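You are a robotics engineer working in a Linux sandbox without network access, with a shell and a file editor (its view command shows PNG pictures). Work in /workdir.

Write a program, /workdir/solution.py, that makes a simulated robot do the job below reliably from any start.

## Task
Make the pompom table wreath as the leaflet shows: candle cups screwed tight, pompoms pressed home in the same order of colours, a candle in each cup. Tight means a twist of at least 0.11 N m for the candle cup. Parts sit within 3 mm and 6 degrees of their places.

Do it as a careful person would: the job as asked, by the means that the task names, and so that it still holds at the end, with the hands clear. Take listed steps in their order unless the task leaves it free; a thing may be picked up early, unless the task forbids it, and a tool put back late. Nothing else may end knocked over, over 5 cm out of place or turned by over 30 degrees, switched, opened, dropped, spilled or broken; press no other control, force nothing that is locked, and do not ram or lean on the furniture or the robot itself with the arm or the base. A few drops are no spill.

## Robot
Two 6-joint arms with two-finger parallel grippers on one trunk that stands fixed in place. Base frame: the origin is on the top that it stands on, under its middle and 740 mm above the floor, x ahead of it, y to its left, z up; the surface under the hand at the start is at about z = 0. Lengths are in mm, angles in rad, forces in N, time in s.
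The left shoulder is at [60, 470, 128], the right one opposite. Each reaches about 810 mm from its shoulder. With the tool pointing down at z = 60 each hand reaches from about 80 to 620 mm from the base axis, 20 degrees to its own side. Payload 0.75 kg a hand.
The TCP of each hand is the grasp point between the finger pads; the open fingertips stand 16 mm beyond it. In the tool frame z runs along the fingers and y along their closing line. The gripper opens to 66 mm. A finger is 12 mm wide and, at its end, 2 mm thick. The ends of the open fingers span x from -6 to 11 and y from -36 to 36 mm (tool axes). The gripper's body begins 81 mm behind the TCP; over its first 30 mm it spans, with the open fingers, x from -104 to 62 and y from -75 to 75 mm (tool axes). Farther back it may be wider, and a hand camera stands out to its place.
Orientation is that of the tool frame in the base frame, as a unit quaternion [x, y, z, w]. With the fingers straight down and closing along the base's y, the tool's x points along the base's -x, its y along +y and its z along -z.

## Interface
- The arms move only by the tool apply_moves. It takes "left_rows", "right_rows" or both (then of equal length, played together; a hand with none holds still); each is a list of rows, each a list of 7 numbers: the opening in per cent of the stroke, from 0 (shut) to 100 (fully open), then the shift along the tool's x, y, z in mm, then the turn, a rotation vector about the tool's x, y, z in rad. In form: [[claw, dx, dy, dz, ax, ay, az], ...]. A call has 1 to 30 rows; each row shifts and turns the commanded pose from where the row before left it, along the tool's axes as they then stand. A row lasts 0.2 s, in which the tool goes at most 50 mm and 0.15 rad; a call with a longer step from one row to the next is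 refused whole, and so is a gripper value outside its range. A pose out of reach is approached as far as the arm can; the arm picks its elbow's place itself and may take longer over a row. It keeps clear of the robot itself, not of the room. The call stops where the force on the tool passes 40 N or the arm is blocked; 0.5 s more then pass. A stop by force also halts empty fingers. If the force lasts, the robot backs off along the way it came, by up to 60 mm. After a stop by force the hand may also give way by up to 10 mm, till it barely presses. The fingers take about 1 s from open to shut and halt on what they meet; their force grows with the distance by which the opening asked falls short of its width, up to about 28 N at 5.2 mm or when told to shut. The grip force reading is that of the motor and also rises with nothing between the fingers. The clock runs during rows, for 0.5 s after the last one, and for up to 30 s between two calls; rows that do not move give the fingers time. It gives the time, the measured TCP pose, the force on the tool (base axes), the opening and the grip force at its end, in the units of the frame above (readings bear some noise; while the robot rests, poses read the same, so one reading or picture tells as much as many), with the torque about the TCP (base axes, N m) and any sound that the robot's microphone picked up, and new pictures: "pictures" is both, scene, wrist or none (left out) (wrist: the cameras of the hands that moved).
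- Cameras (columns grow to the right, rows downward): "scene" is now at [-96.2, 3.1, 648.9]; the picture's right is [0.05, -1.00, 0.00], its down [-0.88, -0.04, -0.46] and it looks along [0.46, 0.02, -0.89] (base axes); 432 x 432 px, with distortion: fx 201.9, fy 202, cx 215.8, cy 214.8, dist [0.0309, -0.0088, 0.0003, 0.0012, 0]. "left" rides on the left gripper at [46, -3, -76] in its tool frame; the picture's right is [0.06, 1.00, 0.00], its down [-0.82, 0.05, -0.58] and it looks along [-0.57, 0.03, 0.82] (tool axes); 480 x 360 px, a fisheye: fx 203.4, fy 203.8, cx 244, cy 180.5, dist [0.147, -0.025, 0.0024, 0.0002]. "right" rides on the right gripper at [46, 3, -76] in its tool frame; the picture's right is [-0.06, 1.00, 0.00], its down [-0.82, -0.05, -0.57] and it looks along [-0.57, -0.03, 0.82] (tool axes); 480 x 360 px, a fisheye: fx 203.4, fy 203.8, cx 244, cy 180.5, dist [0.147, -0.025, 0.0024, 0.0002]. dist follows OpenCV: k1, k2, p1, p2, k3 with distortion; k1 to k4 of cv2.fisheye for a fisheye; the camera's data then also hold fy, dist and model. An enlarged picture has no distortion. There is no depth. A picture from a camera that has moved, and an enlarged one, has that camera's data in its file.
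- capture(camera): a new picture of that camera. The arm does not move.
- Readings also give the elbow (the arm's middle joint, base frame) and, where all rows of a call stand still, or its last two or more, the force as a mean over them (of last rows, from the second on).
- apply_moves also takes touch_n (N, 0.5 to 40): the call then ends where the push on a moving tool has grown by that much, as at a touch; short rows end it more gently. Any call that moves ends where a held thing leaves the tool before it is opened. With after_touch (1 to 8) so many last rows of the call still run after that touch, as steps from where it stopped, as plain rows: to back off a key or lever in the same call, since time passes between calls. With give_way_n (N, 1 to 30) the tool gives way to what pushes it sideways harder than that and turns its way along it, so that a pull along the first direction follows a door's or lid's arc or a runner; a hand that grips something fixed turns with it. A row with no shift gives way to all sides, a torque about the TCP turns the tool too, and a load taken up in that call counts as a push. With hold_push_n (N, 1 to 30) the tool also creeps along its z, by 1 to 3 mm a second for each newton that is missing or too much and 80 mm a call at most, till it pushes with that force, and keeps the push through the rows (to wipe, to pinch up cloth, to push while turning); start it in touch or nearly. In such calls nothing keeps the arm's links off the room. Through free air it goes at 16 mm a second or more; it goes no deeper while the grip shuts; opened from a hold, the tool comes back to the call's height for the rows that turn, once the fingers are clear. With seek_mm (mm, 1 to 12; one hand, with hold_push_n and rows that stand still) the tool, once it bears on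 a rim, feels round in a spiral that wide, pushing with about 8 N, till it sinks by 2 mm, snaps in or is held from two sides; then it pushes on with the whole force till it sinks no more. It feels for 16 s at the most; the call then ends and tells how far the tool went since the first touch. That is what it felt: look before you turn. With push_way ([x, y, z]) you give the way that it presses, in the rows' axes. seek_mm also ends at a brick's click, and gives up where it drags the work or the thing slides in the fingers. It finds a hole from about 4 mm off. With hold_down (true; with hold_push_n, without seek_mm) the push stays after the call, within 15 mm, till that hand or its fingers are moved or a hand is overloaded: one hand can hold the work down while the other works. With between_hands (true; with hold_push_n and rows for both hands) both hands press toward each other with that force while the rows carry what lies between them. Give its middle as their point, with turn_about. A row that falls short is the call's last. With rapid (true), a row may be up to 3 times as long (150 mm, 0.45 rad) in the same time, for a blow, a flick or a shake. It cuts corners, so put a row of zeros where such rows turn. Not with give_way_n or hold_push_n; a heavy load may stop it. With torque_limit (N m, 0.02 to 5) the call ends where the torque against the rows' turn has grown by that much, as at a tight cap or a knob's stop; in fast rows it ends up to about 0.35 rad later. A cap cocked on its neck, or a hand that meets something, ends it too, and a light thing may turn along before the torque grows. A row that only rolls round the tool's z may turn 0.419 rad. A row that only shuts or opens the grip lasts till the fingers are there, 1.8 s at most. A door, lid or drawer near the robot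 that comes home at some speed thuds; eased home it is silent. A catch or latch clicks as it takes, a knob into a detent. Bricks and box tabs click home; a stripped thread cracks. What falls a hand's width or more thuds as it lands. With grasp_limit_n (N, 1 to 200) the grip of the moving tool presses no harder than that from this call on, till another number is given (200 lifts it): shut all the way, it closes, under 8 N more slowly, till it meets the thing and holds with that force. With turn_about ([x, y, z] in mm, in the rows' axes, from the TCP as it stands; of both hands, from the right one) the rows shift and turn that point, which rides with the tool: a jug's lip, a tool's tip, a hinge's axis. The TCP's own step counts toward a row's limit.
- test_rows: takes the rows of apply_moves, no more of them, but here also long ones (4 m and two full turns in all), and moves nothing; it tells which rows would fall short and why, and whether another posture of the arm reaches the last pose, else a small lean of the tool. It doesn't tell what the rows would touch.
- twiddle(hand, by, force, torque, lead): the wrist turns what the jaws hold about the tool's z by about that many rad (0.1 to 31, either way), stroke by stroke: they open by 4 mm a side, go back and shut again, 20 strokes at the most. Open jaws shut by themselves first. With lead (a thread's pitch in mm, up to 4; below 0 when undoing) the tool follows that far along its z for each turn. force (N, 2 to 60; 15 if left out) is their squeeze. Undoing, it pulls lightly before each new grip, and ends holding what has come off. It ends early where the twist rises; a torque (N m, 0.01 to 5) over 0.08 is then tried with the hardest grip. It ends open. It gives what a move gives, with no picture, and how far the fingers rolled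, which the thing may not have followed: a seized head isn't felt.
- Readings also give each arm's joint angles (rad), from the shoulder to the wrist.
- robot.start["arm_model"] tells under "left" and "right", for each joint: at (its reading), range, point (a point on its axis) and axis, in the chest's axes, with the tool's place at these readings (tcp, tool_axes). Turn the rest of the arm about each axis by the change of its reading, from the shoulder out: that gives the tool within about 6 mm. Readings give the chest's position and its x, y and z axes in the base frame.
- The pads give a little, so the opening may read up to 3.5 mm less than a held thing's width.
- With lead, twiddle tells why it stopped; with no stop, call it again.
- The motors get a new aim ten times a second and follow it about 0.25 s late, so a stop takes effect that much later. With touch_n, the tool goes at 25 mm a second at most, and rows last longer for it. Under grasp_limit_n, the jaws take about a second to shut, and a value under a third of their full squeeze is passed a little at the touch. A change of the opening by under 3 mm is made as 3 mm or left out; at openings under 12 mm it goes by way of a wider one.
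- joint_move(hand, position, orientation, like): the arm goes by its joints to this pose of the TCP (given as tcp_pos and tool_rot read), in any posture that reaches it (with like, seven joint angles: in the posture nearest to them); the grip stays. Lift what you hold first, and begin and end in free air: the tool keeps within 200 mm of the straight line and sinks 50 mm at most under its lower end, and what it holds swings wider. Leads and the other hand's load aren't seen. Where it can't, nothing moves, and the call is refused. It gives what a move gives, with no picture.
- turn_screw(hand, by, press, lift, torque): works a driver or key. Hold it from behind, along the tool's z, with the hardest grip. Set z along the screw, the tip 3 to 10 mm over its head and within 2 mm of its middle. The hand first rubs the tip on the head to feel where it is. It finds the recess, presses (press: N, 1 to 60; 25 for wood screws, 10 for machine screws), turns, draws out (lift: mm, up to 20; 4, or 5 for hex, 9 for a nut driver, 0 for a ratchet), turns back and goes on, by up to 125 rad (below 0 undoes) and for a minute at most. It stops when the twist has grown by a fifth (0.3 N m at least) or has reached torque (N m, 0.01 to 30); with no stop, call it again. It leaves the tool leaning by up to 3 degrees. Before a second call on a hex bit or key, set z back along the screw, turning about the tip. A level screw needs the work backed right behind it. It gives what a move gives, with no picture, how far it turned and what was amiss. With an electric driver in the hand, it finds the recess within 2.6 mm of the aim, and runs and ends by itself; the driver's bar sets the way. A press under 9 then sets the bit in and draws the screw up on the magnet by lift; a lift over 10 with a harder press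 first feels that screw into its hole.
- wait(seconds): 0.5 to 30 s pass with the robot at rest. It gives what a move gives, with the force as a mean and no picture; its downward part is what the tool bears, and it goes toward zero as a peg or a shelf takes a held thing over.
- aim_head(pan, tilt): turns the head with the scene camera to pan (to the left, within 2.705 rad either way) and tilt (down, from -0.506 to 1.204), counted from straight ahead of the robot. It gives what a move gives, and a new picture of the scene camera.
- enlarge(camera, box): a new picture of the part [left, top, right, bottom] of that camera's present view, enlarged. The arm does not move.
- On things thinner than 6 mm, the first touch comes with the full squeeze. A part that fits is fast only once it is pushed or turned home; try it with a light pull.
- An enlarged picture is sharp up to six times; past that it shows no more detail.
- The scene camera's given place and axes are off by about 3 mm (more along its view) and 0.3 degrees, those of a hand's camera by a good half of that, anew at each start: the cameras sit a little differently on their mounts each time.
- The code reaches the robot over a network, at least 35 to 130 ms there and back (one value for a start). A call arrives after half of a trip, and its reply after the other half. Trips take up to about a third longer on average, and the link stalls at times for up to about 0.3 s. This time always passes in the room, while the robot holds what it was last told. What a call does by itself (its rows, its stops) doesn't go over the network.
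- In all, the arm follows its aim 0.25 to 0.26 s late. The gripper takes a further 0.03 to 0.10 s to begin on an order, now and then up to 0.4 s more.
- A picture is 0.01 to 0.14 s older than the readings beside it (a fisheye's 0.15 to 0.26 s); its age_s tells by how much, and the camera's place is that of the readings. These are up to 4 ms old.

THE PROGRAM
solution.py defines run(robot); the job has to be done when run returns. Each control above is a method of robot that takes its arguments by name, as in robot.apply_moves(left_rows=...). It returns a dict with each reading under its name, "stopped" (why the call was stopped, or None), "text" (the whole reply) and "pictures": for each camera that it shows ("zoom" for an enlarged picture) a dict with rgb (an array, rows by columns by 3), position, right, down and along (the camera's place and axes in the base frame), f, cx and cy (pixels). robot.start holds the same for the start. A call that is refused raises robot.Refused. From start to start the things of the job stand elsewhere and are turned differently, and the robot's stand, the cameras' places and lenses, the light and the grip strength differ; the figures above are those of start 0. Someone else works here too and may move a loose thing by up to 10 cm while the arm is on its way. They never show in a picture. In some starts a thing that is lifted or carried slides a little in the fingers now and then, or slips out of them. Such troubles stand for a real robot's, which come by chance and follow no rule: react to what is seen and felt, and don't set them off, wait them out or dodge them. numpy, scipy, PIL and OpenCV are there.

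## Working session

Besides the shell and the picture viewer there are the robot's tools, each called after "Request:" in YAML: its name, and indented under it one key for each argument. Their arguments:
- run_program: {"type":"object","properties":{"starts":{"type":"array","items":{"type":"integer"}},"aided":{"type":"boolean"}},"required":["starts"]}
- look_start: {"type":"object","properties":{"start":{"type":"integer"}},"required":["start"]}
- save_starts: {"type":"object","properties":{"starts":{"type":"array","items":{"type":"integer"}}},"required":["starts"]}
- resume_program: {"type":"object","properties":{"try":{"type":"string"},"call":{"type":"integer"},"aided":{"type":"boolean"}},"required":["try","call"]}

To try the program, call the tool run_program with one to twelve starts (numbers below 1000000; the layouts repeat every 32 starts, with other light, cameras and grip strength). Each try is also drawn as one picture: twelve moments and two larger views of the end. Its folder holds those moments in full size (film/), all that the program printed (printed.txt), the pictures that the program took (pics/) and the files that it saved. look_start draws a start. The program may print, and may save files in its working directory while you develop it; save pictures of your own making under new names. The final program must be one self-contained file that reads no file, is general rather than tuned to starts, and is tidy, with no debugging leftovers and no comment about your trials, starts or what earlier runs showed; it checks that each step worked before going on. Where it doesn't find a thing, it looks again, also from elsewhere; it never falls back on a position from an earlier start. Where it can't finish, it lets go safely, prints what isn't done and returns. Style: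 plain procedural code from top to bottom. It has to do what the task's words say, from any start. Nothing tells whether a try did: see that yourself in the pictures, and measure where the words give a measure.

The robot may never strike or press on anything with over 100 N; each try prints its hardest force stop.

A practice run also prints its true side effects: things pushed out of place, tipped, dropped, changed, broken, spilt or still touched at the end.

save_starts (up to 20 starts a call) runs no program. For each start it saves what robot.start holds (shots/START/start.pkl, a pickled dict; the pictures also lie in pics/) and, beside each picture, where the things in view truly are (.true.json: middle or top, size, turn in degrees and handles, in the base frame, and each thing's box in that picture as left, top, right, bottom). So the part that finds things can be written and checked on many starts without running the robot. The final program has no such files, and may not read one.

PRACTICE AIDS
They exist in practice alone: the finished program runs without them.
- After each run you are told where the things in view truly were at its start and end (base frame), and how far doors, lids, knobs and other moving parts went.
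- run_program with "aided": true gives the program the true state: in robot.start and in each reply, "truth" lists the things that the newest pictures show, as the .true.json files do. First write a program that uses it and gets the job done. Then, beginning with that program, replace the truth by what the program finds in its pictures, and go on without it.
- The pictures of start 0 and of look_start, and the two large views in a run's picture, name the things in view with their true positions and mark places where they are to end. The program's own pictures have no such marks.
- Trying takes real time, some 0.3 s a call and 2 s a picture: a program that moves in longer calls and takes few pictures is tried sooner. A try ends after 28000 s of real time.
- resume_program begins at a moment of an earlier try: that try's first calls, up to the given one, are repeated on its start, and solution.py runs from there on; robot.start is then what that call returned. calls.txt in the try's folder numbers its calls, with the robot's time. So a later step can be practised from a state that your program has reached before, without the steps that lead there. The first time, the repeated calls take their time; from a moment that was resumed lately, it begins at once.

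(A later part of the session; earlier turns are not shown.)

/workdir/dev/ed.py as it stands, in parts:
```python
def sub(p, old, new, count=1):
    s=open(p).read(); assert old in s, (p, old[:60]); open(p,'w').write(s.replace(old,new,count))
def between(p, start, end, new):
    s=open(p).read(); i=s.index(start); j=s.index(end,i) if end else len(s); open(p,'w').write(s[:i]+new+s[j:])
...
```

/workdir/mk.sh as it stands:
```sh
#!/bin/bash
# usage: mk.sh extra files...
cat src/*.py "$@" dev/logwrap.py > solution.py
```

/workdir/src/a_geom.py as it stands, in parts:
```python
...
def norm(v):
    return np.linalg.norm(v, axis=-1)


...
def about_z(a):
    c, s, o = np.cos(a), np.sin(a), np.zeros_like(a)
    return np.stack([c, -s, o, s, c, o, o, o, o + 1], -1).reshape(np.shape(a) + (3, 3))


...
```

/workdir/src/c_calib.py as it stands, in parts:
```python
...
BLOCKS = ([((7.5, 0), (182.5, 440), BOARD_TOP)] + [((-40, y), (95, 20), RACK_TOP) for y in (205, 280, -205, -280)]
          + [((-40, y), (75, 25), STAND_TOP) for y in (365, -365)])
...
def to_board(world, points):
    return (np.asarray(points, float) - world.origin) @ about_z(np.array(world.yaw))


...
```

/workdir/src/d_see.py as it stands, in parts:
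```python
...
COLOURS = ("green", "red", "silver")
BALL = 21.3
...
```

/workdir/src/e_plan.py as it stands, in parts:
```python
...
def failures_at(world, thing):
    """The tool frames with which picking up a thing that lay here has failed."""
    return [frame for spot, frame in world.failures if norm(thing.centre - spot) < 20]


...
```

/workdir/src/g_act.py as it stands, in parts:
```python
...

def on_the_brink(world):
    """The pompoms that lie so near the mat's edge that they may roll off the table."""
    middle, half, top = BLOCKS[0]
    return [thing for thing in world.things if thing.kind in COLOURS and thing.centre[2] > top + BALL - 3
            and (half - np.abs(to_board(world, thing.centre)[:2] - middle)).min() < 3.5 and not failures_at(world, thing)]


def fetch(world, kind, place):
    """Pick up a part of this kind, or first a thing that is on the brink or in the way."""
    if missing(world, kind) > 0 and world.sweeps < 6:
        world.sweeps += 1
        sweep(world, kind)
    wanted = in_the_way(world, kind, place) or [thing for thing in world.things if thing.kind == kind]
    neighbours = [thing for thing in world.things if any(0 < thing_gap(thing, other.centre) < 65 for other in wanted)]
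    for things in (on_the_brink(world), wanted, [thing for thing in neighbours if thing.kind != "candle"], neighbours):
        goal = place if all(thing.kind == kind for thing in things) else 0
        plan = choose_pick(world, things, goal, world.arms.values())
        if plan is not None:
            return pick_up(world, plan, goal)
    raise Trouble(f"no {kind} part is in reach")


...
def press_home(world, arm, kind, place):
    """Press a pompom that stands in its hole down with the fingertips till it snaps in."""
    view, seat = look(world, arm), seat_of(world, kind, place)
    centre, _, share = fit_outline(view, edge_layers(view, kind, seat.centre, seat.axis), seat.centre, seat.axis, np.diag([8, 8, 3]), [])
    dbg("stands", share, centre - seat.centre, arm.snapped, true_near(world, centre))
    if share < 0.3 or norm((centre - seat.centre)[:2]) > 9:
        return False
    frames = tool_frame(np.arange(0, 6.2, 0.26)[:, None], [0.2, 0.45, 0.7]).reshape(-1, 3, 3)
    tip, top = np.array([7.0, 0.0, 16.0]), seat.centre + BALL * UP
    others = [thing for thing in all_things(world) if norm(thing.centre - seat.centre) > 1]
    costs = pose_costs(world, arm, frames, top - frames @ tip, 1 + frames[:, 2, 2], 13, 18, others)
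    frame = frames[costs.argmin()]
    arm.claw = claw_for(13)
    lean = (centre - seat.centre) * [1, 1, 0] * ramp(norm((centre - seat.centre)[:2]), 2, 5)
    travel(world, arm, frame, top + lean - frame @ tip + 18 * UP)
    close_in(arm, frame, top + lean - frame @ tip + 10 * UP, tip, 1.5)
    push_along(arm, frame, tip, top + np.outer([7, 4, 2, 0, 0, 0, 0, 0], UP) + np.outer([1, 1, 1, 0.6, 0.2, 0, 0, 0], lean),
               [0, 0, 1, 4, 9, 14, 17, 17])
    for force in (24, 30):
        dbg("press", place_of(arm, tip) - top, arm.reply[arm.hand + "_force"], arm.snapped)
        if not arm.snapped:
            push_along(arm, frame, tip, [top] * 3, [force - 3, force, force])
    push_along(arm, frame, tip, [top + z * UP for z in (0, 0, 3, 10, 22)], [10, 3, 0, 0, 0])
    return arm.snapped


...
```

```bash
cd /workdir && cat src/e_plan.py; cat dev/logwrap.py dev/mode_all.py
```

```text
# ---------------------------------------------------------------------------------------------------------------------
# Planning: what is in the way, and which grips and ways keep clear of it. An arm's load is a thing in the tool's axes.

WIDTH = {"cup": 31.0, "candle": 21.0, "green": 41.0, "red": 41.0, "silver": 41.0}
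OPENING = {"cup": 48.0, "candle": 40.0, "green": 57.0, "red": 57.0, "silver": 57.0}
HOVER = {"cup": 65.0, "candle": 90.0, "green": 65.0, "red": 65.0, "silver": 65.0}
DESCENT = {"cup": 28.0, "candle": 65.0, "green": 32.0, "red": 32.0, "silver": 32.0}
# The slopes of its axis, in degrees from straight down, at which a part may be put down, each with its cost.
REST_SLOPES = {"cup": {0: 0, 15: 1, 90: 4, 45: 9, 135: 12, 180: 14}, "candle": {0: 0, 90: 1, 60: 9, 120: 12},
               "ball": {68: 0, 90: 1.5, 45: 3, 112: 4, 20: 6, 0: 9, 150: 12}}
# The angles by which a gripped pompom's peg may point out of the fingers' middle plane.
SIDEWAYS = [0, 0.2, -0.2, 0.4, -0.4, 0.65, -0.65]
# Balls that cover the gripper's rail, cameras and wrist, as x, y, z and radius in the tool's axes.
HAND_BALLS = np.array([[x, y, -88, 19] for x in (-26, -2, 21) for y in np.linspace(-65, 65, 7)] + [[51, 0, -84, 20]]
                      + [[x, y, z, 26] for x, z in ((-100, -112), (-78, -122), (-100, -126)) for y in (-10, 10)]
                      + [[-8, 4, z, 48] for z in (-140, -195)], float)


def hand_balls(width, load=None):
    """Balls that cover a hand with its fingers this far open, and what it holds."""
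    balls = []
    for z in (15, 8, 0, -10, -20, -30, -41, -53, -66):
        low, high, thick = finger_section(z)
        balls += [[x, side * (width / 2 + out), z, 1 + 0.04 * (16 - z)] for side in (-1, 1) for out in (0, thick)
                  for x in np.linspace(low, high, 2 + int((high - low) / 17))]
    if load is not None:
        stations = {"cup": [(0, 22)], "candle": [(t, 13) for t in range(-64, 45, 13)]}.get(load.kind, [(0, 22), (34, 4)])
        balls += [[*(load.centre + along * load.axis), radius] for along, radius in stations]
    return np.r_[balls, HAND_BALLS]


def gap_from(outside):
    """Signed distance to a solid, from how far points lie outside each of its bounds."""
    outside = np.stack(np.broadcast_arrays(*outside), -1)
    return norm(np.maximum(outside, 0)) + np.minimum(outside.max(-1), 0)


def thing_gap(thing, points):
    radius, low, high = SHAPES[thing.kind]
    if thing.kind in COLOURS:
        return norm(points - thing.centre) - radius
    along = (points - thing.centre) @ thing.axis
    flame = 25 * (thing.kind == "candle")
    return gap_from([norm(points - thing.centre - along[..., None] * thing.axis) - radius - 1, low - flame - along, along - high])


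def room_gap(world, points, things):
    """Distance of points from the table, what is fixed on it, the ring and these things."""
    local, z = to_board(world, points), points[..., 2]
    low, high = local.reshape(-1, 3).min(0) - 60, local.reshape(-1, 3).max(0) + 60
    gaps = [z, gap_from([np.abs(norm(points[..., :2] - world.ring[:2]) - RING_RADIUS) - 27, z - RING_TOP])]
    for blocks, margin in ((BLOCKS, 0), (CLUTTER, 4)):
        gaps += [gap_from([np.abs(local[..., 0] - x) - half[0], np.abs(local[..., 1] - y) - half[1], z - top]) - margin
                 for (x, y), half, top in blocks if (np.add((x, y), half) > low[:2]).all() and (np.subtract((x, y), half) < high[:2]).all()]
    front = unit(np.cross(LEAFLET[3] - LEAFLET[0], LEAFLET[1] - LEAFLET[0]))
    gaps.append(gap_from([(local - LEAFLET[0]) @ front, np.abs(local[..., 1]) - LEAFLET[1, 1], z - LEAFLET[2, 2]]) - 6)
    gaps.append(norm(points[..., :2]) - 60)
    gaps += [gap_from([norm(points[..., :2] - shoulder_of(hand)[:2]) - 110, z - 180]) for hand in SIDE]
    gaps += [thing_gap(thing, points) for thing in things
             if (np.abs(to_board(world, thing.centre) - (low + high) / 2) < (high - low) / 2 + 40).all()]
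    return np.min(gaps, 0)


def hand_gap(world, frames, tcps, balls, things):
    """The least clearance of a hand at each of these poses."""
    points = tcps[..., None, :] + balls[:, :3] @ np.swapaxes(frames, -1, -2)
    return (room_gap(world, points, things) - balls[:, 3]).min(-1)


def posture_cost(arm, q):
    """How awkward these joint angles are; infinite where the arm can't work safely."""
    knee, pitch = q[..., 2] - STRAIGHT_ELBOW, q[..., 4]
    out = norm(UPPER_ARM) * np.sin(q[..., 1] + STRAIGHT_ELBOW) + FOREARM * np.sin(q[..., 1] + q[..., 2])
    fine = (((q > Q_LOW + 0.06) & (q < Q_HIGH - 0.06)).all(-1) & (knee > 0.22) & (pitch > 0.3) & (out > 170)
            & ((pitch < 1.65) | (np.abs(q[..., 5]) < 2.2)))
    cost = (ramp(knee, 0.55, 0.2) + ramp(pitch, 0.7, 0.3) + ramp(pitch, 1.6, 2.1) + ramp(np.abs(q[..., 3]), 0.8, 2.4)
            + 0.4 * ramp(np.abs(q[..., 5]), 1.0, 3.0))
    return np.where(fine, cost, np.inf)


def pose_costs(world, arm, frames, tcps, costs, width, height, things, wanted=1):
    """Costs of poses that are come down to from a height, raised by awkwardness and tightness.

    They are checked from the cheapest on, till so many clear ones are found; all others cost infinitely."""
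    q = joints_for(arm, frames, tcps)
    costs = costs + posture_cost(arm, q) + 0.3 * posture_cost(arm, joints_for(arm, frames, tcps + height * UP))
    if not arm.parked:
        costs = costs + 0.4 * np.minimum(norm(np.nan_to_num(q - arm.q)), 1.5)
    order = np.argsort(costs)[:np.isfinite(costs).sum()]
    checked, balls = np.full(len(costs), np.inf), hand_balls(width)
    for first in range(0, len(order), 60):
        chunk = order[first:first + 60]
        gaps = np.full(len(chunk), np.inf)
        for up in np.linspace(0, height, int(height / 14) + 1):
            if len(chunk):
                gaps = np.minimum(gaps, hand_gap(world, frames[chunk], tcps[chunk] + up * UP, balls, things))
                chunk, gaps = chunk[gaps > world.least_gap], gaps[gaps > world.least_gap]
        checked[chunk] = costs[chunk] + 2 * np.clip(1 - gaps / 5, 0, 3) ** 2
        if np.isfinite(checked).sum() >= wanted and checked.min() < costs[order[first]] + 1.5:
            break
    return checked


def frames_with(held, axis, count=48):
    """The tool frames in which what is held along the axes held points along axis."""
    def basis(a):
        side = unit(np.cross(a, [0.31, 0.59, 0.75]))
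        return np.stack([a, side, np.cross(a, side)], -1)

    spins = turn(np.outer(np.arange(count) * 2 * np.pi / count, axis)) @ basis(axis)
    return spins @ np.swapaxes(basis(held), -1, -2)[..., None, :, :]


def slant_of(axis):
    """The angle in degrees by which a held axis points from the fingers toward the hand's camera."""
    return np.degrees(np.arctan2(axis[..., 0], axis[..., 2]))


def grip_cost(kind, axis):
    """How badly a part that is held along this axis suits being put in its place; infinite if it can't be."""
    low, best, high, sideways = {"cup": (-7, 0, 7, 0.1), "candle": (-10, 20, 60, 0.1)}.get(kind, (21, 33, 60, 0.45))
    slant, side = slant_of(axis), np.abs(axis[..., 1])
    off = (slant - best) / np.where((slant < best) & (kind in COLOURS), 6, 16)
    return np.where((slant > low) & (slant < high) & (side < sideways), off ** 2 + 6 * side ** 2, np.inf)


def plan_put(world, arm, load, goal, height):
    """The best tool pose that holds the load as the thing goal lies, with its cost."""
    frames = frames_with(load.axis, goal.axis)
    tcps = goal.centre - frames @ load.centre
    costs = np.where(frames[:, 2, 2] < -0.4, 1.5 * frames[:, 2, 1] ** 2, np.inf)
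    costs = pose_costs(world, arm, frames, tcps, costs, WIDTH[load.kind] + 10, height, all_things(world))
    best = costs.argmin()
    return SimpleNamespace(cost=costs[best], frame=frames[best], tcp=tcps[best], goal=goal)


def plan_delivery(world, arm, load, place):
    goal = seat_of(world, load.kind, place)
    goal.centre += (5 if load.kind in COLOURS else 0) * UP
    plan = plan_put(world, arm, load, goal, DESCENT[load.kind])
    plan.cost += grip_cost(load.kind, load.axis)
    return plan


def hand_for(world, place, hand):
    """The hand that serves a place; for one in the middle, the given hand."""
    y = PLACES[place, 1]
    return hand if abs(y) < 1 else "left" if y > 0 else "right"


def plan_rest(world, arm, load, place):
    """Where and how to put the load down on the bare table, so that it can be taken up again in a better way."""
    taker = hand_for(world, place, arm.hand)
    spots = np.array([[x, y * SIDE[taker], 0] for x in (125, 150) for y in (250, 200, 150, 300)] if taker == arm.hand
                     else [[150, y, 0] for y in (0, 45, -45)], float)
    crowding = [sum(ramp(norm((thing.centre - spot)[:2]), 150, 50) ** 2 for thing in world.things) for spot in spots]
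    spot = spots[np.argmin(np.array(crowding) + 0.01 * np.arange(len(spots)))]
    toward = np.arctan2(*(shoulder_of(taker) - spot)[1::-1])
    best = SimpleNamespace(cost=np.inf)
    for slope, cost in REST_SLOPES.get(load.kind, REST_SLOPES["ball"]).items():
        radius, _, length = SHAPES["peg" if load.kind in COLOURS else load.kind]
        reach = length * np.cos(np.radians(slope))
        height = 0.7 + max(max(reach, 0 if load.kind in COLOURS else -reach) + radius * np.sin(np.radians(slope)),
                           BALL * (load.kind in COLOURS))
        for veer in (0, 0.6, -0.6, 1.2, -1.2, 2.4, -2.4)[:1 + 6 * bool(slope % 180)]:
            if cost + abs(veer) < best.cost:
                axis = tool_frame(toward + veer, np.radians(slope))[:, 2]
                plan = plan_put(world, arm, load, make_thing(load.kind, spot + height * UP, axis), 60)
                plan.cost += cost + abs(veer)
                best = plan if plan.cost < best.cost else best
    return best


def held_centres(thing, axes):
    """Where in the tool's axes a thing's centre is to lie when it is gripped along these axes."""
    if thing.kind in COLOURS:
        return np.broadcast_to([2.5, 0, 3], axes.shape)
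    if abs(thing.axis[2]) < 0.5:
        return np.broadcast_to([2.5, 0, 6.5 if thing.kind == "cup" else 9], axes.shape)
    return ([0, 0, 0] if thing.kind == "cup" else [2, 0, 5]) - 6.5 * np.sign(thing.axis[2]) * axes


def failures_at(world, thing):
    """The tool frames with which picking up a thing that lay here has failed."""
    return [frame for spot, frame in world.failures if norm(thing.centre - spot) < 20]


def plan_pick(world, arm, thing, place):
    """The best way to pick a thing up: one that lets the arm put it in its place, else one to put it down better."""
    slants, sides = np.meshgrid(np.radians(np.arange(-176, 181, 8)), SIDEWAYS if thing.kind in COLOURS else [0])
    axes = unit(np.stack([np.sin(slants), np.tan(sides), np.cos(slants)], -1).reshape(-1, 3))
    centres, frames = held_centres(thing, axes), frames_with(axes, thing.axis)
    grips = np.repeat(np.arange(len(axes)), frames.shape[1])
    frames = frames.reshape(-1, 3, 3)
    usable = (frames[:, 2, 2] < -0.5) & (np.abs(frames[:, 2, 1]) < 0.45)
    grips, frames = grips[usable], frames[usable]
    tcps = thing.centre - (frames @ centres[grips, :, None])[..., 0]
    leaning = 5 * frames[:, 2, 1] ** 2
    for failed in failures_at(world, thing):
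        leaning += 2 + 6 * ramp(norm(turn_between(failed, frames)), 0.7, 0.2)
    suits = grip_cost(thing.kind, axes)[grips]
    plain = 0.4 * np.abs(slant_of(axes)[grips] - 40) / 45 + 3 * axes[grips, 1] ** 2 + (1 + frames[:, 2, 2])
    best = SimpleNamespace(cost=np.inf)
    for direct, costs in ((True, leaning + suits), (False, leaning + plain)):
        costs = pose_costs(world, arm, frames, tcps, costs, OPENING[thing.kind] + min(world.least_gap, 0), HOVER[thing.kind],
                           all_things(world), 30)
        tried = set()
        for k in np.argsort(costs)[:np.isfinite(costs).sum()]:
            start = costs[k] - suits[k] if direct else costs[k] + 6
            if grips[k] in tried or start > best.cost or len(tried) == (12 if direct else 6):
                continue
            tried.add(grips[k])
            load = make_thing(thing.kind, centres[grips[k]], axes[grips[k]])
            cost = start + (plan_delivery if direct else plan_rest)(world, arm, load, place).cost
            if cost < best.cost:
                best = SimpleNamespace(cost=cost, arm=arm, thing=thing, frame=frames[k], tcp=tcps[k], load=load, direct=direct)
        if best.cost < 7:
            break
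    return best


def plan_way(world, arm, goal):
    """A joint path to a posture, lifted by the shoulder just as high as it must be to keep clear, and its margin."""
    ends = np.array([arm.q, goal])
    tcps = chain(arm.hand, ends)[1]
    balls = hand_balls(max(arm.width, arm.claw * STROKE / 100), arm.load)
    best = None, -np.inf
    for level in (0, 100, 130, 160, 195, 235, 280, 330):
        lifts = np.clip((level - tcps[:, 2]) / norm((tcps - shoulder_of(arm.hand))[:, :2]), 0, 0.7)
        corners = np.r_[ends[:1], ends - np.outer(lifts, LIFT), ends[1:]]
        path = np.concatenate([np.linspace(a, b, int(np.abs(b - a).max() / 0.04) + 2) for a, b in zip(corners, corners[1:])])
        frames, points = tool_pose(arm, path)
        gaps = hand_gap(world, frames, points, balls, all_things(world))
        along = np.r_[0, np.cumsum(norm(np.diff(points, axis=0)))]
        needed = np.minimum(np.minimum(gaps[0] + 0.3 * along, gaps[-1] + 0.3 * (along[-1] - along)) - 3, 18)
        if (gaps - needed).min() > best[1]:
            best = path, (gaps - needed).min()
        if best[1] >= 0:
            break
    return best


def travel(world, arm, frame, tcp):
    """Go to a pose by a clear way. Where there is none from here, rise first; where the arm falls short, go again."""
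    goal = joints_for(arm, frame, tcp)
    if not np.isfinite(goal).all():
        raise Trouble("a pose is out of reach")
    for least in (-8, -12, -15):
        path, margin = plan_way(world, arm, goal)
        if margin < least:
            dbg("way", margin)
            rise(arm, 45)
            continue
        follow(arm, path)
        if np.abs(arm.q - goal).max() < 0.1:
            return
        dbg("short", arm.q, goal)
        sync_aim(arm)
    raise Trouble("the arm finds no way to a pose")


def park_pose(arm):
    return tool_frame(0), np.array([330, 520 * SIDE[arm.hand], 250])


def park(world, arm):
    if not arm.parked:
        travel(world, arm, *park_pose(arm))
        arm.parked = True



import pickle as _pk, time as _tm, traceback as _tb
class _Log:
    def __init__(s, robot):
        s.r = robot; s.start = robot.start; s.Refused = robot.Refused; s.n = 0; s.truth = robot.start.get('truth') or []
        s.f = open('log.pkl', 'wb'); s.t0 = _tm.time(); s._put('start', {}, robot.start)
    def _put(s, name, kw, r):
        d = {k: v for k, v in r.items() if k != 'pictures'}
        d['pictures'] = {c: {a: b for a, b in p.items() if a != 'rgb'} for c, p in r.get('pictures', {}).items()}
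        _pk.dump((s.n, name, kw, d, _tm.time() - s.t0), s.f); s.f.flush()
    def __getattr__(s, name):
        def call(**kw):
            if _tm.time() - s.t0 > DEV_CAP: raise TimeoutError('cap')
            try:
                r = getattr(s.r, name)(**kw)
            except s.Refused as e:
                s.n += 1; s._put(name, kw, {'refused': str(e)}); raise
            s.n += 1; s._put(name, kw, r)
            if r.get('truth'): s.truth = r['truth']
            return r
        return call
_txt = None
def dbg(*a):
    global _txt
    if _txt is None: _txt = open('dbg.txt', 'w')
    import numpy as _np
    a = [_np.round(x, 2).tolist() if isinstance(x, _np.ndarray) else round(float(x), 3) if isinstance(x, (float, _np.floating)) else x for x in a]
    print(f'[{_L.n}]', *a, file=_txt, flush=True)
_kf = None
def keep(tag, *items):
    global _kf
    if _kf is None: _kf = open('keep.pkl', 'wb')
    out = []
    for x in items:
        if isinstance(x, dict): x = {k: v for k, v in x.items() if k not in ('rgb', 'covered')}
        elif hasattr(x, 'arms'): x = dict(origin=x.origin, yaw=x.yaw, ring=x.ring, things=x.things, placed=list(x.placed))
        out.append(x)
    _pk.dump((_L.n, tag, out), _kf); _kf.flush()
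def describe(world, t):
    c = to_board(world, t.centre); T = np.degrees(np.arccos(np.clip(-t.axis[2], -1, 1)))
    return f"{t.kind[:3]}({c[0]:.1f},{c[1]:.1f},{c[2]:.1f}" + (f" T{T:.0f}/{np.degrees(np.arctan2(t.axis[1], t.axis[0])):.0f}" if T > 1 else "") + f" c{t.clarity:.1f})"
def true_near(world, p):
    if not _L.start.get('truth'): return ''
    cy = max(t['centre'][1] for t in _L.start['truth'] if 'battery' in t['name']) - 365
    c = to_board(world, p)
    ts = [(np.array(t['centre']) - [384, cy, 0], t) for t in _L.truth]
    q, t = min(ts, key=lambda x: norm(x[0] - c))
    return f"TRUE({q[0]:.0f},{q[1]:.0f},{q[2]:.0f} T{t['tilt']}/{t['yaw']+90:.0f})" if norm(q - c) < 30 else ''
def dev_steps(world):
    global _W, STEPS_TODO
    _W = world
    import os
    key = tuple(round(x) for x in _L.start['right_tcp_pos'] + _L.start['left_tcp_pos'])
    todo = DEV_TODO(_L.start['pictures']['scene']['f'], key)
    if todo:
        global parts_left
        parts_left = lambda world: [(k, p) for k, p in todo if (k, p) not in world.done]
    return os.getcwd(), key, todo
def dev_give_up(world, part):
    dbg("GIVE UP", part); world.done.add(part); return True
_run = run
def run(robot):
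    global _L
    _L = _Log(robot)
    try:
        _run(_L)
    except Exception:
        dbg(_tb.format_exc()); print(_tb.format_exc()[-40:])
    dbg('real time', _tm.time() - _L.t0, len(_W.placed))
    print(len(_W.placed))
DEV_CAP = 4500
def DEV_TODO(f, key):
    return None
```

```bash
cd /workdir && cat src/f_find.py
```

```text
# ---------------------------------------------------------------------------------------------------------------------
# Keeping track of where everything is. world.things are the loose parts, world.placed those that are on the ring.

NEAR_PATCHES = [(x, y, 0) for x in (-95, 105) for y in range(-500, 501, 200)]
FAR_PATCHES = [(-295, y, 0) for y in range(-400, 401, 200)] + [(300, -310, 0), (300, -510, 0), (-420, 200, 0), (-420, -200, 0)]
# Hand poses from which each arm learns its errors: x, y, z, heading, tilt and lean, mirrored for the right hand.
LEARNING_POSES = [(-30, 110, 210, -0.6, 0, 0), (0, 90, 160, -2.2, -0.1, 0), (-40, 90, 150, -1.0, 0.45, 0),
                  (-10, 110, 150, 0.7, 0.1, -0.3), (-20, 220, 200, 0, -0.15, 0)]


def calibrate(world, arm):
    side = SIDE[arm.hand]
    for x, y, z, heading, tilt, lean in LEARNING_POSES:
        frame, tcp = tool_frame(side * heading, tilt, side * lean), on_board(world, [x, side * y, z])
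        while not joints_for(arm, frame, tcp)[2] > STRAIGHT_ELBOW + 0.5:
            tcp = tcp + 5 * unit((shoulder_of(arm.hand) - tcp) * [1, 1, 0])
        travel(world, arm, frame, tcp)
        look(world, arm)
    dbg("calib", arm.hand, np.degrees(arm.error[:6]), arm.error[6:9], arm.error[12:15])
    park(world, arm)


def nearest(things, thing, within):
    """The nearest of the things that is of the same kind and within a distance, if any."""
    gaps = [norm(other.centre - thing.centre) if other.kind == thing.kind else np.inf for other in things]
    return things[int(np.argmin(gaps))] if min(gaps, default=np.inf) < within else None


def forget(world, thing):
    world.things = [other for other in world.things if other is not thing]


def note_thing(world, view, thing):
    """Enter a thing seen in a view in the list of loose parts, unless it is a placed one or a clearer one lies there."""
    seats = [seat_of(world, kind, place) for kind, place in world.placed]
    rivals = [other for other in world.things if norm(other.centre - thing.centre) < 25]
    if any(thing_gap(seat, thing.centre) < 6 for seat in seats) or any(other.clarity > thing.clarity for other in rivals):
        return
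    vote_on_axis(world, view, thing)
    for other in rivals:
        forget(world, other)
    world.things.append(thing)


def missing(world, kind):
    return len(STEPS[kind]) - sum(thing.kind == kind for thing in all_things(world))


def zoom_patch(world, patch):
    corners = [[x, y, z] for x in (-120, 120) for y in (-120, 120) for z in (10, 50)]
    return on_board(world, patch), zoom_scene(world, on_board(world, np.add(patch, corners)))


def gather(world, patches):
    """List the loose parts anew from scene views; gives the kinds and places of all that may show the ring."""
    world.things, marks = [], []
    for hole in STAND_HOLES:
        candle = make_thing("candle", on_board(world, hole * [1, 1, 0] + (BOARD_TOP + 50) * UP))
        wood = on_board(world, [-40, hole[1], STAND_TOP])
        view = min(patches, key=lambda patch: norm(patch[0] - wood))[1]
        if shows_candle(view, candle, wood):
            candle.clarity = 3.0
            world.things.append(candle)
    for middle, view in patches:
        for thing in find_things(world, view, middle, (108, 108)):
            marks.append((thing.kind, thing.centre))
            note_thing(world, view, thing)
        marks += [("hole", hole) for hole in at_height(view, find_holes(view, middle, (110, 110)), RING_TOP)]
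    return marks


def follow_ring(world, marks):
    """Match the ring's holes and parts with the marks seen; tells whether it has been moved."""
    filled = {place: kind for kind, place in world.placed if kind != "candle"}
    kinds = [filled.get(place, "hole" if place in HOLES else "stud") for place in range(16)]
    marks = [(kind, complex(*place[:2])) for kind, place in marks if norm(place[:2] - world.ring[:2]) < 270]
    seen, model = np.array([place for _, place in marks], complex), PLACES[:, 0] + 1j * PLACES[:, 1]
    alike = np.reshape([[kind == other for other in kinds] for kind, _ in marks], (-1, 16))
    i, j = np.nonzero(alike)
    spans, lengths = seen[i] - seen[i][:, None], model[j] - model[j][:, None]
    a, b = np.nonzero(np.triu((np.abs(lengths) > 120) & (np.abs(np.abs(spans) - np.abs(lengths)) < 5)))
    turns = np.angle(spans[a, b] / lengths[a, b] / np.exp(1j * world.ring[2]))
    best = (3.5, None)
    for first, second, change in zip(a, b, turns):
        rotor = np.exp(1j * (world.ring[2] + change))
        middle = (seen[i[first]] + seen[i[second]] - rotor * (model[j[first]] + model[j[second]])) / 2
        fits = alike * np.clip(1 - (np.abs(seen[:, None] - middle - rotor * model) / 8) ** 2, 0, 1)
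        score = fits.max(0).sum() - 1.5 * abs(change)
        if score > best[0]:
            best = (score, np.array([middle.real, middle.imag, world.ring[2] + change]))
    ring_touched(world)
    dbg("ring match", best[0], best[1], world.ring)
    if best[1] is None or norm(on_ring(best[1], PLACES) - on_ring(world.ring, PLACES)).max() < 7:
        return False
    world.ring, world.ring_spread = best[1], np.diag([4.0, 4.0, 0.03]) ** 2
    return True


def survey(world):
    """With both arms out of the way, find the ring and all loose parts anew."""
    for arm in world.arms.values():
        park(world, arm)
    patches = [zoom_patch(world, patch) for patch in NEAR_PATCHES]
    if follow_ring(world, gather(world, patches)):
        follow_ring(world, gather(world, patches))
    for patch in FAR_PATCHES:
        if any(missing(world, kind) > 0 for kind in ("cup",) + COLOURS):
            patches.append(zoom_patch(world, patch))
            for thing in find_things(world, patches[-1][1], patches[-1][0], (108, 108)):
                note_thing(world, patches[-1][1], thing)
    for middle, view in patches:
        if missing(world, "candle") > 0:
            for thing in find_things(world, view, middle, (108, 108), ["candle"]):
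                note_thing(world, view, thing)
    dbg("survey", [missing(world, kind) for kind in STEPS], *[describe(world, thing) for thing in world.things])
    keep("things", world)


def take_turn(world, hand):
    """The arm that is to work, with the other one out of its way."""
    for arm in world.arms.values():
        if arm.hand != hand:
            park(world, arm)
    return world.arms[hand]


def look_from_above(world, arm, point):
    """A view of a point from about a hand's length above it, or None where the arm can't get there."""
    frames = tool_frame(np.arange(0, 6.2, 0.39)[:, None], [-0.2, 0.1, 0.4, 0.7]).reshape(-1, 3, 3)
    tcps = point - 165 * frames[:, :, 2]
    costs = pose_costs(world, arm, frames, tcps, 4 + 4 * frames[:, 2, 2], STROKE + 30, 0, all_things(world))
    if not np.isfinite(costs.min()):
        return None
    arm.claw = 100.0
    travel(world, arm, frames[costs.argmin()], tcps[costs.argmin()])
    return look(world, arm)


def sweep(world, kind):
    """Search with the hand cameras for parts that the scene camera doesn't show."""
    sides = sorted(SIDE, key=lambda hand: sum(thing.kind == kind and thing.centre[1] * SIDE[hand] > 0 for thing in all_things(world)))
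    spots = [(70, 400), (-90, 440), (-200, 280), (-40, 240), (120, 200), (-20, 40), (-290, 120), (40, 540), (280, 340), (280, 520)]
    for hand in sides:
        for x, y in spots:
            point = on_board(world, [x, y * SIDE[hand], 30])
            if missing(world, kind) > 0 and on_table(world, point):
                view = look_from_above(world, take_turn(world, hand), point)
                for thing in find_things(world, view, point, (140, 140), [kind]) if view else []:
                    note_thing(world, view, thing)


def look_again(world, arm, thing):
    """From just above a thing, find it and its neighbours anew; gives the thing as it lies now."""
    view = look(world, arm)
    stand = min(on_board(world, STAND_HOLES), key=lambda hole: norm(hole - thing.centre))
    in_stand = thing.kind == "candle" and norm((stand - thing.centre)[:2]) < 5
    kinds = ("cup",) + COLOURS
    if thing.kind == "candle" and not in_stand:
        forget(world, thing)
        kinds = ("candle",) + kinds
    seen = find_things(world, view, thing.centre, (130, 130), kinds)
    for other in seen:
        known = nearest(world.things, other, 25)
        if known is not None and other.kind in COLOURS:
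            known.centre = other.centre
        elif known is None or known is thing:
            if known is thing and abs(other.axis @ thing.axis) > 0.8:
                other.axis, other.votes = other.axis * np.sign(other.axis @ thing.axis), thing.votes
            forget(world, known)
            note_thing(world, view, other)
    if in_stand:
        fitted, share = fit_thing(world, view, thing)
        dbg("stand", share, fitted.centre - thing.centre)
        if share > 0.35 and norm(fitted.centre - thing.centre) < 8:
            return thing
    elif thing.kind in COLOURS and nearest(seen, thing, 1e-6):
        return refine(world, arm, thing)
    forget(world, thing)
    others = [other for other in seen if any(other is listed for listed in world.things)]
    found = nearest(others, thing, 140)
    if found is None:
        raise Trouble(f"the {thing.kind} part isn't where it was seen")
    return refine(world, arm, found)


def refine(world, arm, thing):
    """Settle a resting thing's place and direction on an enlarged hand picture. A lying cup looks nearly square."""
    if thing.kind == "candle":
        return thing
    view = cover_up(world, zoom_hand(arm, thing.centre + 45 * DIRECTIONS[::100]))
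    turns = about_z(np.arange(4 if thing.kind == "cup" and abs(thing.axis[2]) < 0.5 else 1) * np.pi / 2)
    fits = [fit_thing(world, view, make_thing(thing.kind, thing.centre, axis)) for axis in turns @ thing.axis]
    fitted, share = max(fits, key=lambda fit: fit[1] + (len(fits) > 1 and 0.15 * band_sign(view, fit[0].centre, fit[0].axis)))
    if share > 0.35:
        thing.votes = thing.votes * (fitted.axis @ thing.axis > 0.8)
        thing.centre, thing.axis = fitted.centre, fitted.axis
    vote_on_axis(world, view, thing)
    dbg("refine", share, describe(world, thing), true_near(world, thing.centre))
    return thing


def load_in_room(arm):
    frame, tcp = tool_pose(arm)
    return make_thing(arm.load.kind, tcp + frame @ arm.load.centre, frame @ arm.load.axis)


def end_of(thing):
    return thing.centre + {"cup": 15.5, "candle": 50.0}.get(thing.kind, PEG_END) * thing.axis


def show_load(world, arm, plan):
    """Carry the load to a pose near the planned one in which the hand's camera sees it against the bare mat."""
    load, end = arm.load, end_of(arm.load)
    probes = np.r_[[end] * 8, circle_points(load.centre, unit(load.centre - arm.mount), 25, 8)]
    spots = plan_grid(on_board(world, [7.5, 0, 0]), (180, 420), 20, 105).reshape(-1, 3)
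    backs = np.repeat([0, 0.3, 0.6, 0.9], len(spots))
    frames = plan.frame @ about_y(backs)
    tcps = np.tile(spots, (4, 1)) - frames @ end
    eyes, sights = tcps + frames @ arm.mount, unit(probes - arm.mount) @ np.swapaxes(frames, 1, 2)
    costs = backs + norm(tcps - plan.tcp) / 120
    for height in (30, 55):
        behind = eyes[:, None] + sights * ((height - eyes[:, 2:]) / np.minimum(sights[..., 2], -0.05))[..., None]
        local = to_board(world, behind)[..., :2]
        on_mat = (np.abs(local - BLOCKS[0][0]) < np.array(BLOCKS[0][1]) - 25).all(-1)
        costs = costs + 0.3 * (1 - on_mat * ramp(room_gap(world, behind, all_things(world)), 5, 20)).sum(-1)
        costs = costs + 1.5 * (load.kind == "silver") * (local[..., 0] > LEAFLET[0, 0]).any(-1)
    costs = costs + posture_cost(arm, joints_for(arm, frames, tcps))
    best = np.argsort(costs)[:150]
    gaps = hand_gap(world, frames[best], tcps[best], hand_balls(arm.width, load), all_things(world))
    best = best[np.argmin(costs[best] + 20 * ramp(gaps, 15, 0))]
    travel(world, arm, frames[best], tcps[best])


def show_place(world, arm, plan, place):
    """Carry the load to a pose over the planned one in which the hand's camera sees its place."""
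    load, end = arm.load, end_of(arm.load)
    mouth, radius = mouth_of(world, load.kind, place), 15 if load.kind == "candle" else 9
    moves = np.array([[x, y, z, back] for x in range(-40, 41, 20) for y in range(-40, 41, 20) for z in (0, 20, 45)
                      for back in (0, 0.17, 0.35, 0.55)])
    frames = plan.frame @ about_y(moves[:, 3])
    tcps = plan.tcp + plan.frame @ end + DESCENT[load.kind] * UP + moves[:, :3] - frames @ end
    probes, eyes = circle_points(mouth, UP, radius, 8), (tcps + frames @ arm.mount)[:, None]
    local = (probes - tcps[:, None]) @ frames
    seen = in_sight(dict(arm.lens, eye=arm.mount, frame=arm.mount_frame, tool=(np.eye(3), np.zeros(3), arm.width)), local)
    neighbours = [thing for thing in all_things(world) if 20 < norm((thing.centre - mouth)[:2]) < 130]
    for part in np.linspace(0.05, 0.8, 16):
        sight = local + part * (arm.mount - local)
        seen &= (thing_gap(load, sight) > 1.5) & (norm(sight - end) > 6)
        for thing in neighbours:
            seen &= thing_gap(thing, probes + part * (eyes - probes)) > 2
    seen = (seen & (unit(eyes - probes)[..., 2] > 0.45)) | (load.kind == "cup")
    costs = norm(moves * [1, 1, 0.7, 80]) / 40 + posture_cost(arm, joints_for(arm, frames, tcps)) + 20 * (1 - seen.mean(1))
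    costs = costs + 20 * ramp(hand_gap(world, frames, tcps, hand_balls(arm.width, load), all_things(world)), 8, 0) * moves.any(1)
    best = costs.argmin()
    dbg("sight", moves[best], seen[best].mean(), costs[best])
    travel(world, arm, frames[best], tcps[best])


def measure_load(world, arm):
    """See how the load sits in the fingers; tells whether that was seen well."""
    frame, tcp = tool_pose(arm)
    thing = load_in_room(arm)
    ends = [thing.centre, end_of(thing)]
    view = zoom_hand(arm, np.concatenate([end + reach * DIRECTIONS[::100] for end, reach in zip(ends, (29, 18))]))
    layers = edge_layers(view, thing.kind, thing.centre, thing.axis)
    swing = {"cup": 0.15 * frame[:, 1], "candle": [[0.04], [0.15]] * frame.T[:2]}.get(thing.kind, [])
    centre, axis, share = fit_outline(view, layers, thing.centre, thing.axis, np.diag([5, 1, 5]) @ frame.T, swing,
                                      reaches=(9, 6, 4, 2.5, 1.5, 1.5))
    dbg("load", thing.kind, share, arm.load.centre, frame.T @ (centre - tcp))
    if thing.kind in COLOURS:
        axis = DIRECTIONS[(peg_votes(view, centre, DIRECTIONS) + 2 * DIRECTIONS @ axis).argmax()]
        _, axis, peg_share = fit_outline(view, edge_layers(view, "peg", centre, axis), centre, axis, [], 0.1 * np.eye(3),
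                                         reaches=(3, 2, 1.2, 1.2))
        share = min(share, peg_share)
        if peg_share < 0.15:
            axis = unit(axis + unit(centre - view["eye"]))
    dbg("  axis", share, slant_of(arm.load.axis), arm.load.axis[1], slant_of(frame.T @ axis), (frame.T @ axis)[1])
    keep("load", make_thing(thing.kind, centre, axis), thing)
    arm.load.centre, arm.load.axis = frame.T @ (centre - tcp), frame.T @ axis
    return share > 0.3
```

```bash
cd /workdir && cp -r src src_old4 && cat > /tmp/e1.py <<'EOF'
exec(open('dev/ed.py').read())
between(G, 'def on_the_brink(world):', 'def fetch(world, kind, place):', '''def on_the_brink(world, thing):
    """Whether a pompom lies so near the mat's edge that it may roll off the table. It rolls across its peg."""
    middle, half, top = BLOCKS[0]
    gaps = half - np.abs(to_board(world, thing.centre)[:2] - middle)
    rolls = np.abs(thing.axis @ about_z(np.array(world.yaw)))[1::-1] > 0.85
    return thing.kind in COLOURS and thing.centre[2] > top + BALL - 3 and (gaps < 3.5 + 8 * rolls).any()


''')
sub(G, '''    for things in (on_the_brink(world), wanted,''', '''    unsafe = [thing for thing in world.things if on_the_brink(world, thing) and not failures_at(world, thing)]
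    for things in (unsafe, wanted,''')
sub(G, "norm((centre - seat.centre)[:2]) > 9:", "norm((centre - seat.centre)[:2]) > 6.5:")
EOF
cat dev/ed.py; python /tmp/e1.py && diff src_old4/g_act.py src/g_act.py
```

```text
def sub(p, old, new, count=1):
    s=open(p).read(); assert old in s, (p, old[:60]); open(p,'w').write(s.replace(old,new,count))
def between(p, start, end, new):
    s=open(p).read(); i=s.index(start); j=s.index(end,i) if end else len(s); open(p,'w').write(s[:i]+new+s[j:])
A,B,C,D,P,F,G=['/workdir/src/'+x+'.py' for x in 'a_geom b_move c_calib d_see e_plan f_find g_act'.split()]
87,88c87,88
< def on_the_brink(world):
<     """The pompoms that lie so near the mat's edge that they may roll off the table."""
---
> def on_the_brink(world, thing):
>     """Whether a pompom lies so near the mat's edge that it may roll off the table. It rolls across its peg."""
90,91c90,92
<     return [thing for thing in world.things if thing.kind in COLOURS and thing.centre[2] > top + BALL - 3
<             and (half - np.abs(to_board(world, thing.centre)[:2] - middle)).min() < 3.5 and not failures_at(world, thing)]
---
>     gaps = half - np.abs(to_board(world, thing.centre)[:2] - middle)
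>     rolls = np.abs(thing.axis @ about_z(np.array(world.yaw)))[1::-1] > 0.85
>     return thing.kind in COLOURS and thing.centre[2] > top + BALL - 3 and (gaps < 3.5 + 8 * rolls).any()
101c102,103
<     for things in (on_the_brink(world), wanted, [thing for thing in neighbours if thing.kind != "candle"], neighbours):
---
>     unsafe = [thing for thing in world.things if on_the_brink(world, thing) and not failures_at(world, thing)]
>     for things in (unsafe, wanted, [thing for thing in neighbours if thing.kind != "candle"], neighbours):
297c299
<     if share < 0.3 or norm((centre - seat.centre)[:2]) > 9:
---
>     if share < 0.3 or norm((centre - seat.centre)[:2]) > 6.5:
```

```bash
cd /workdir && ./mk.sh dev/mode_all.py && python -c "import ast;ast.parse(open('solution.py').read())"
```

```text
(no output)
```

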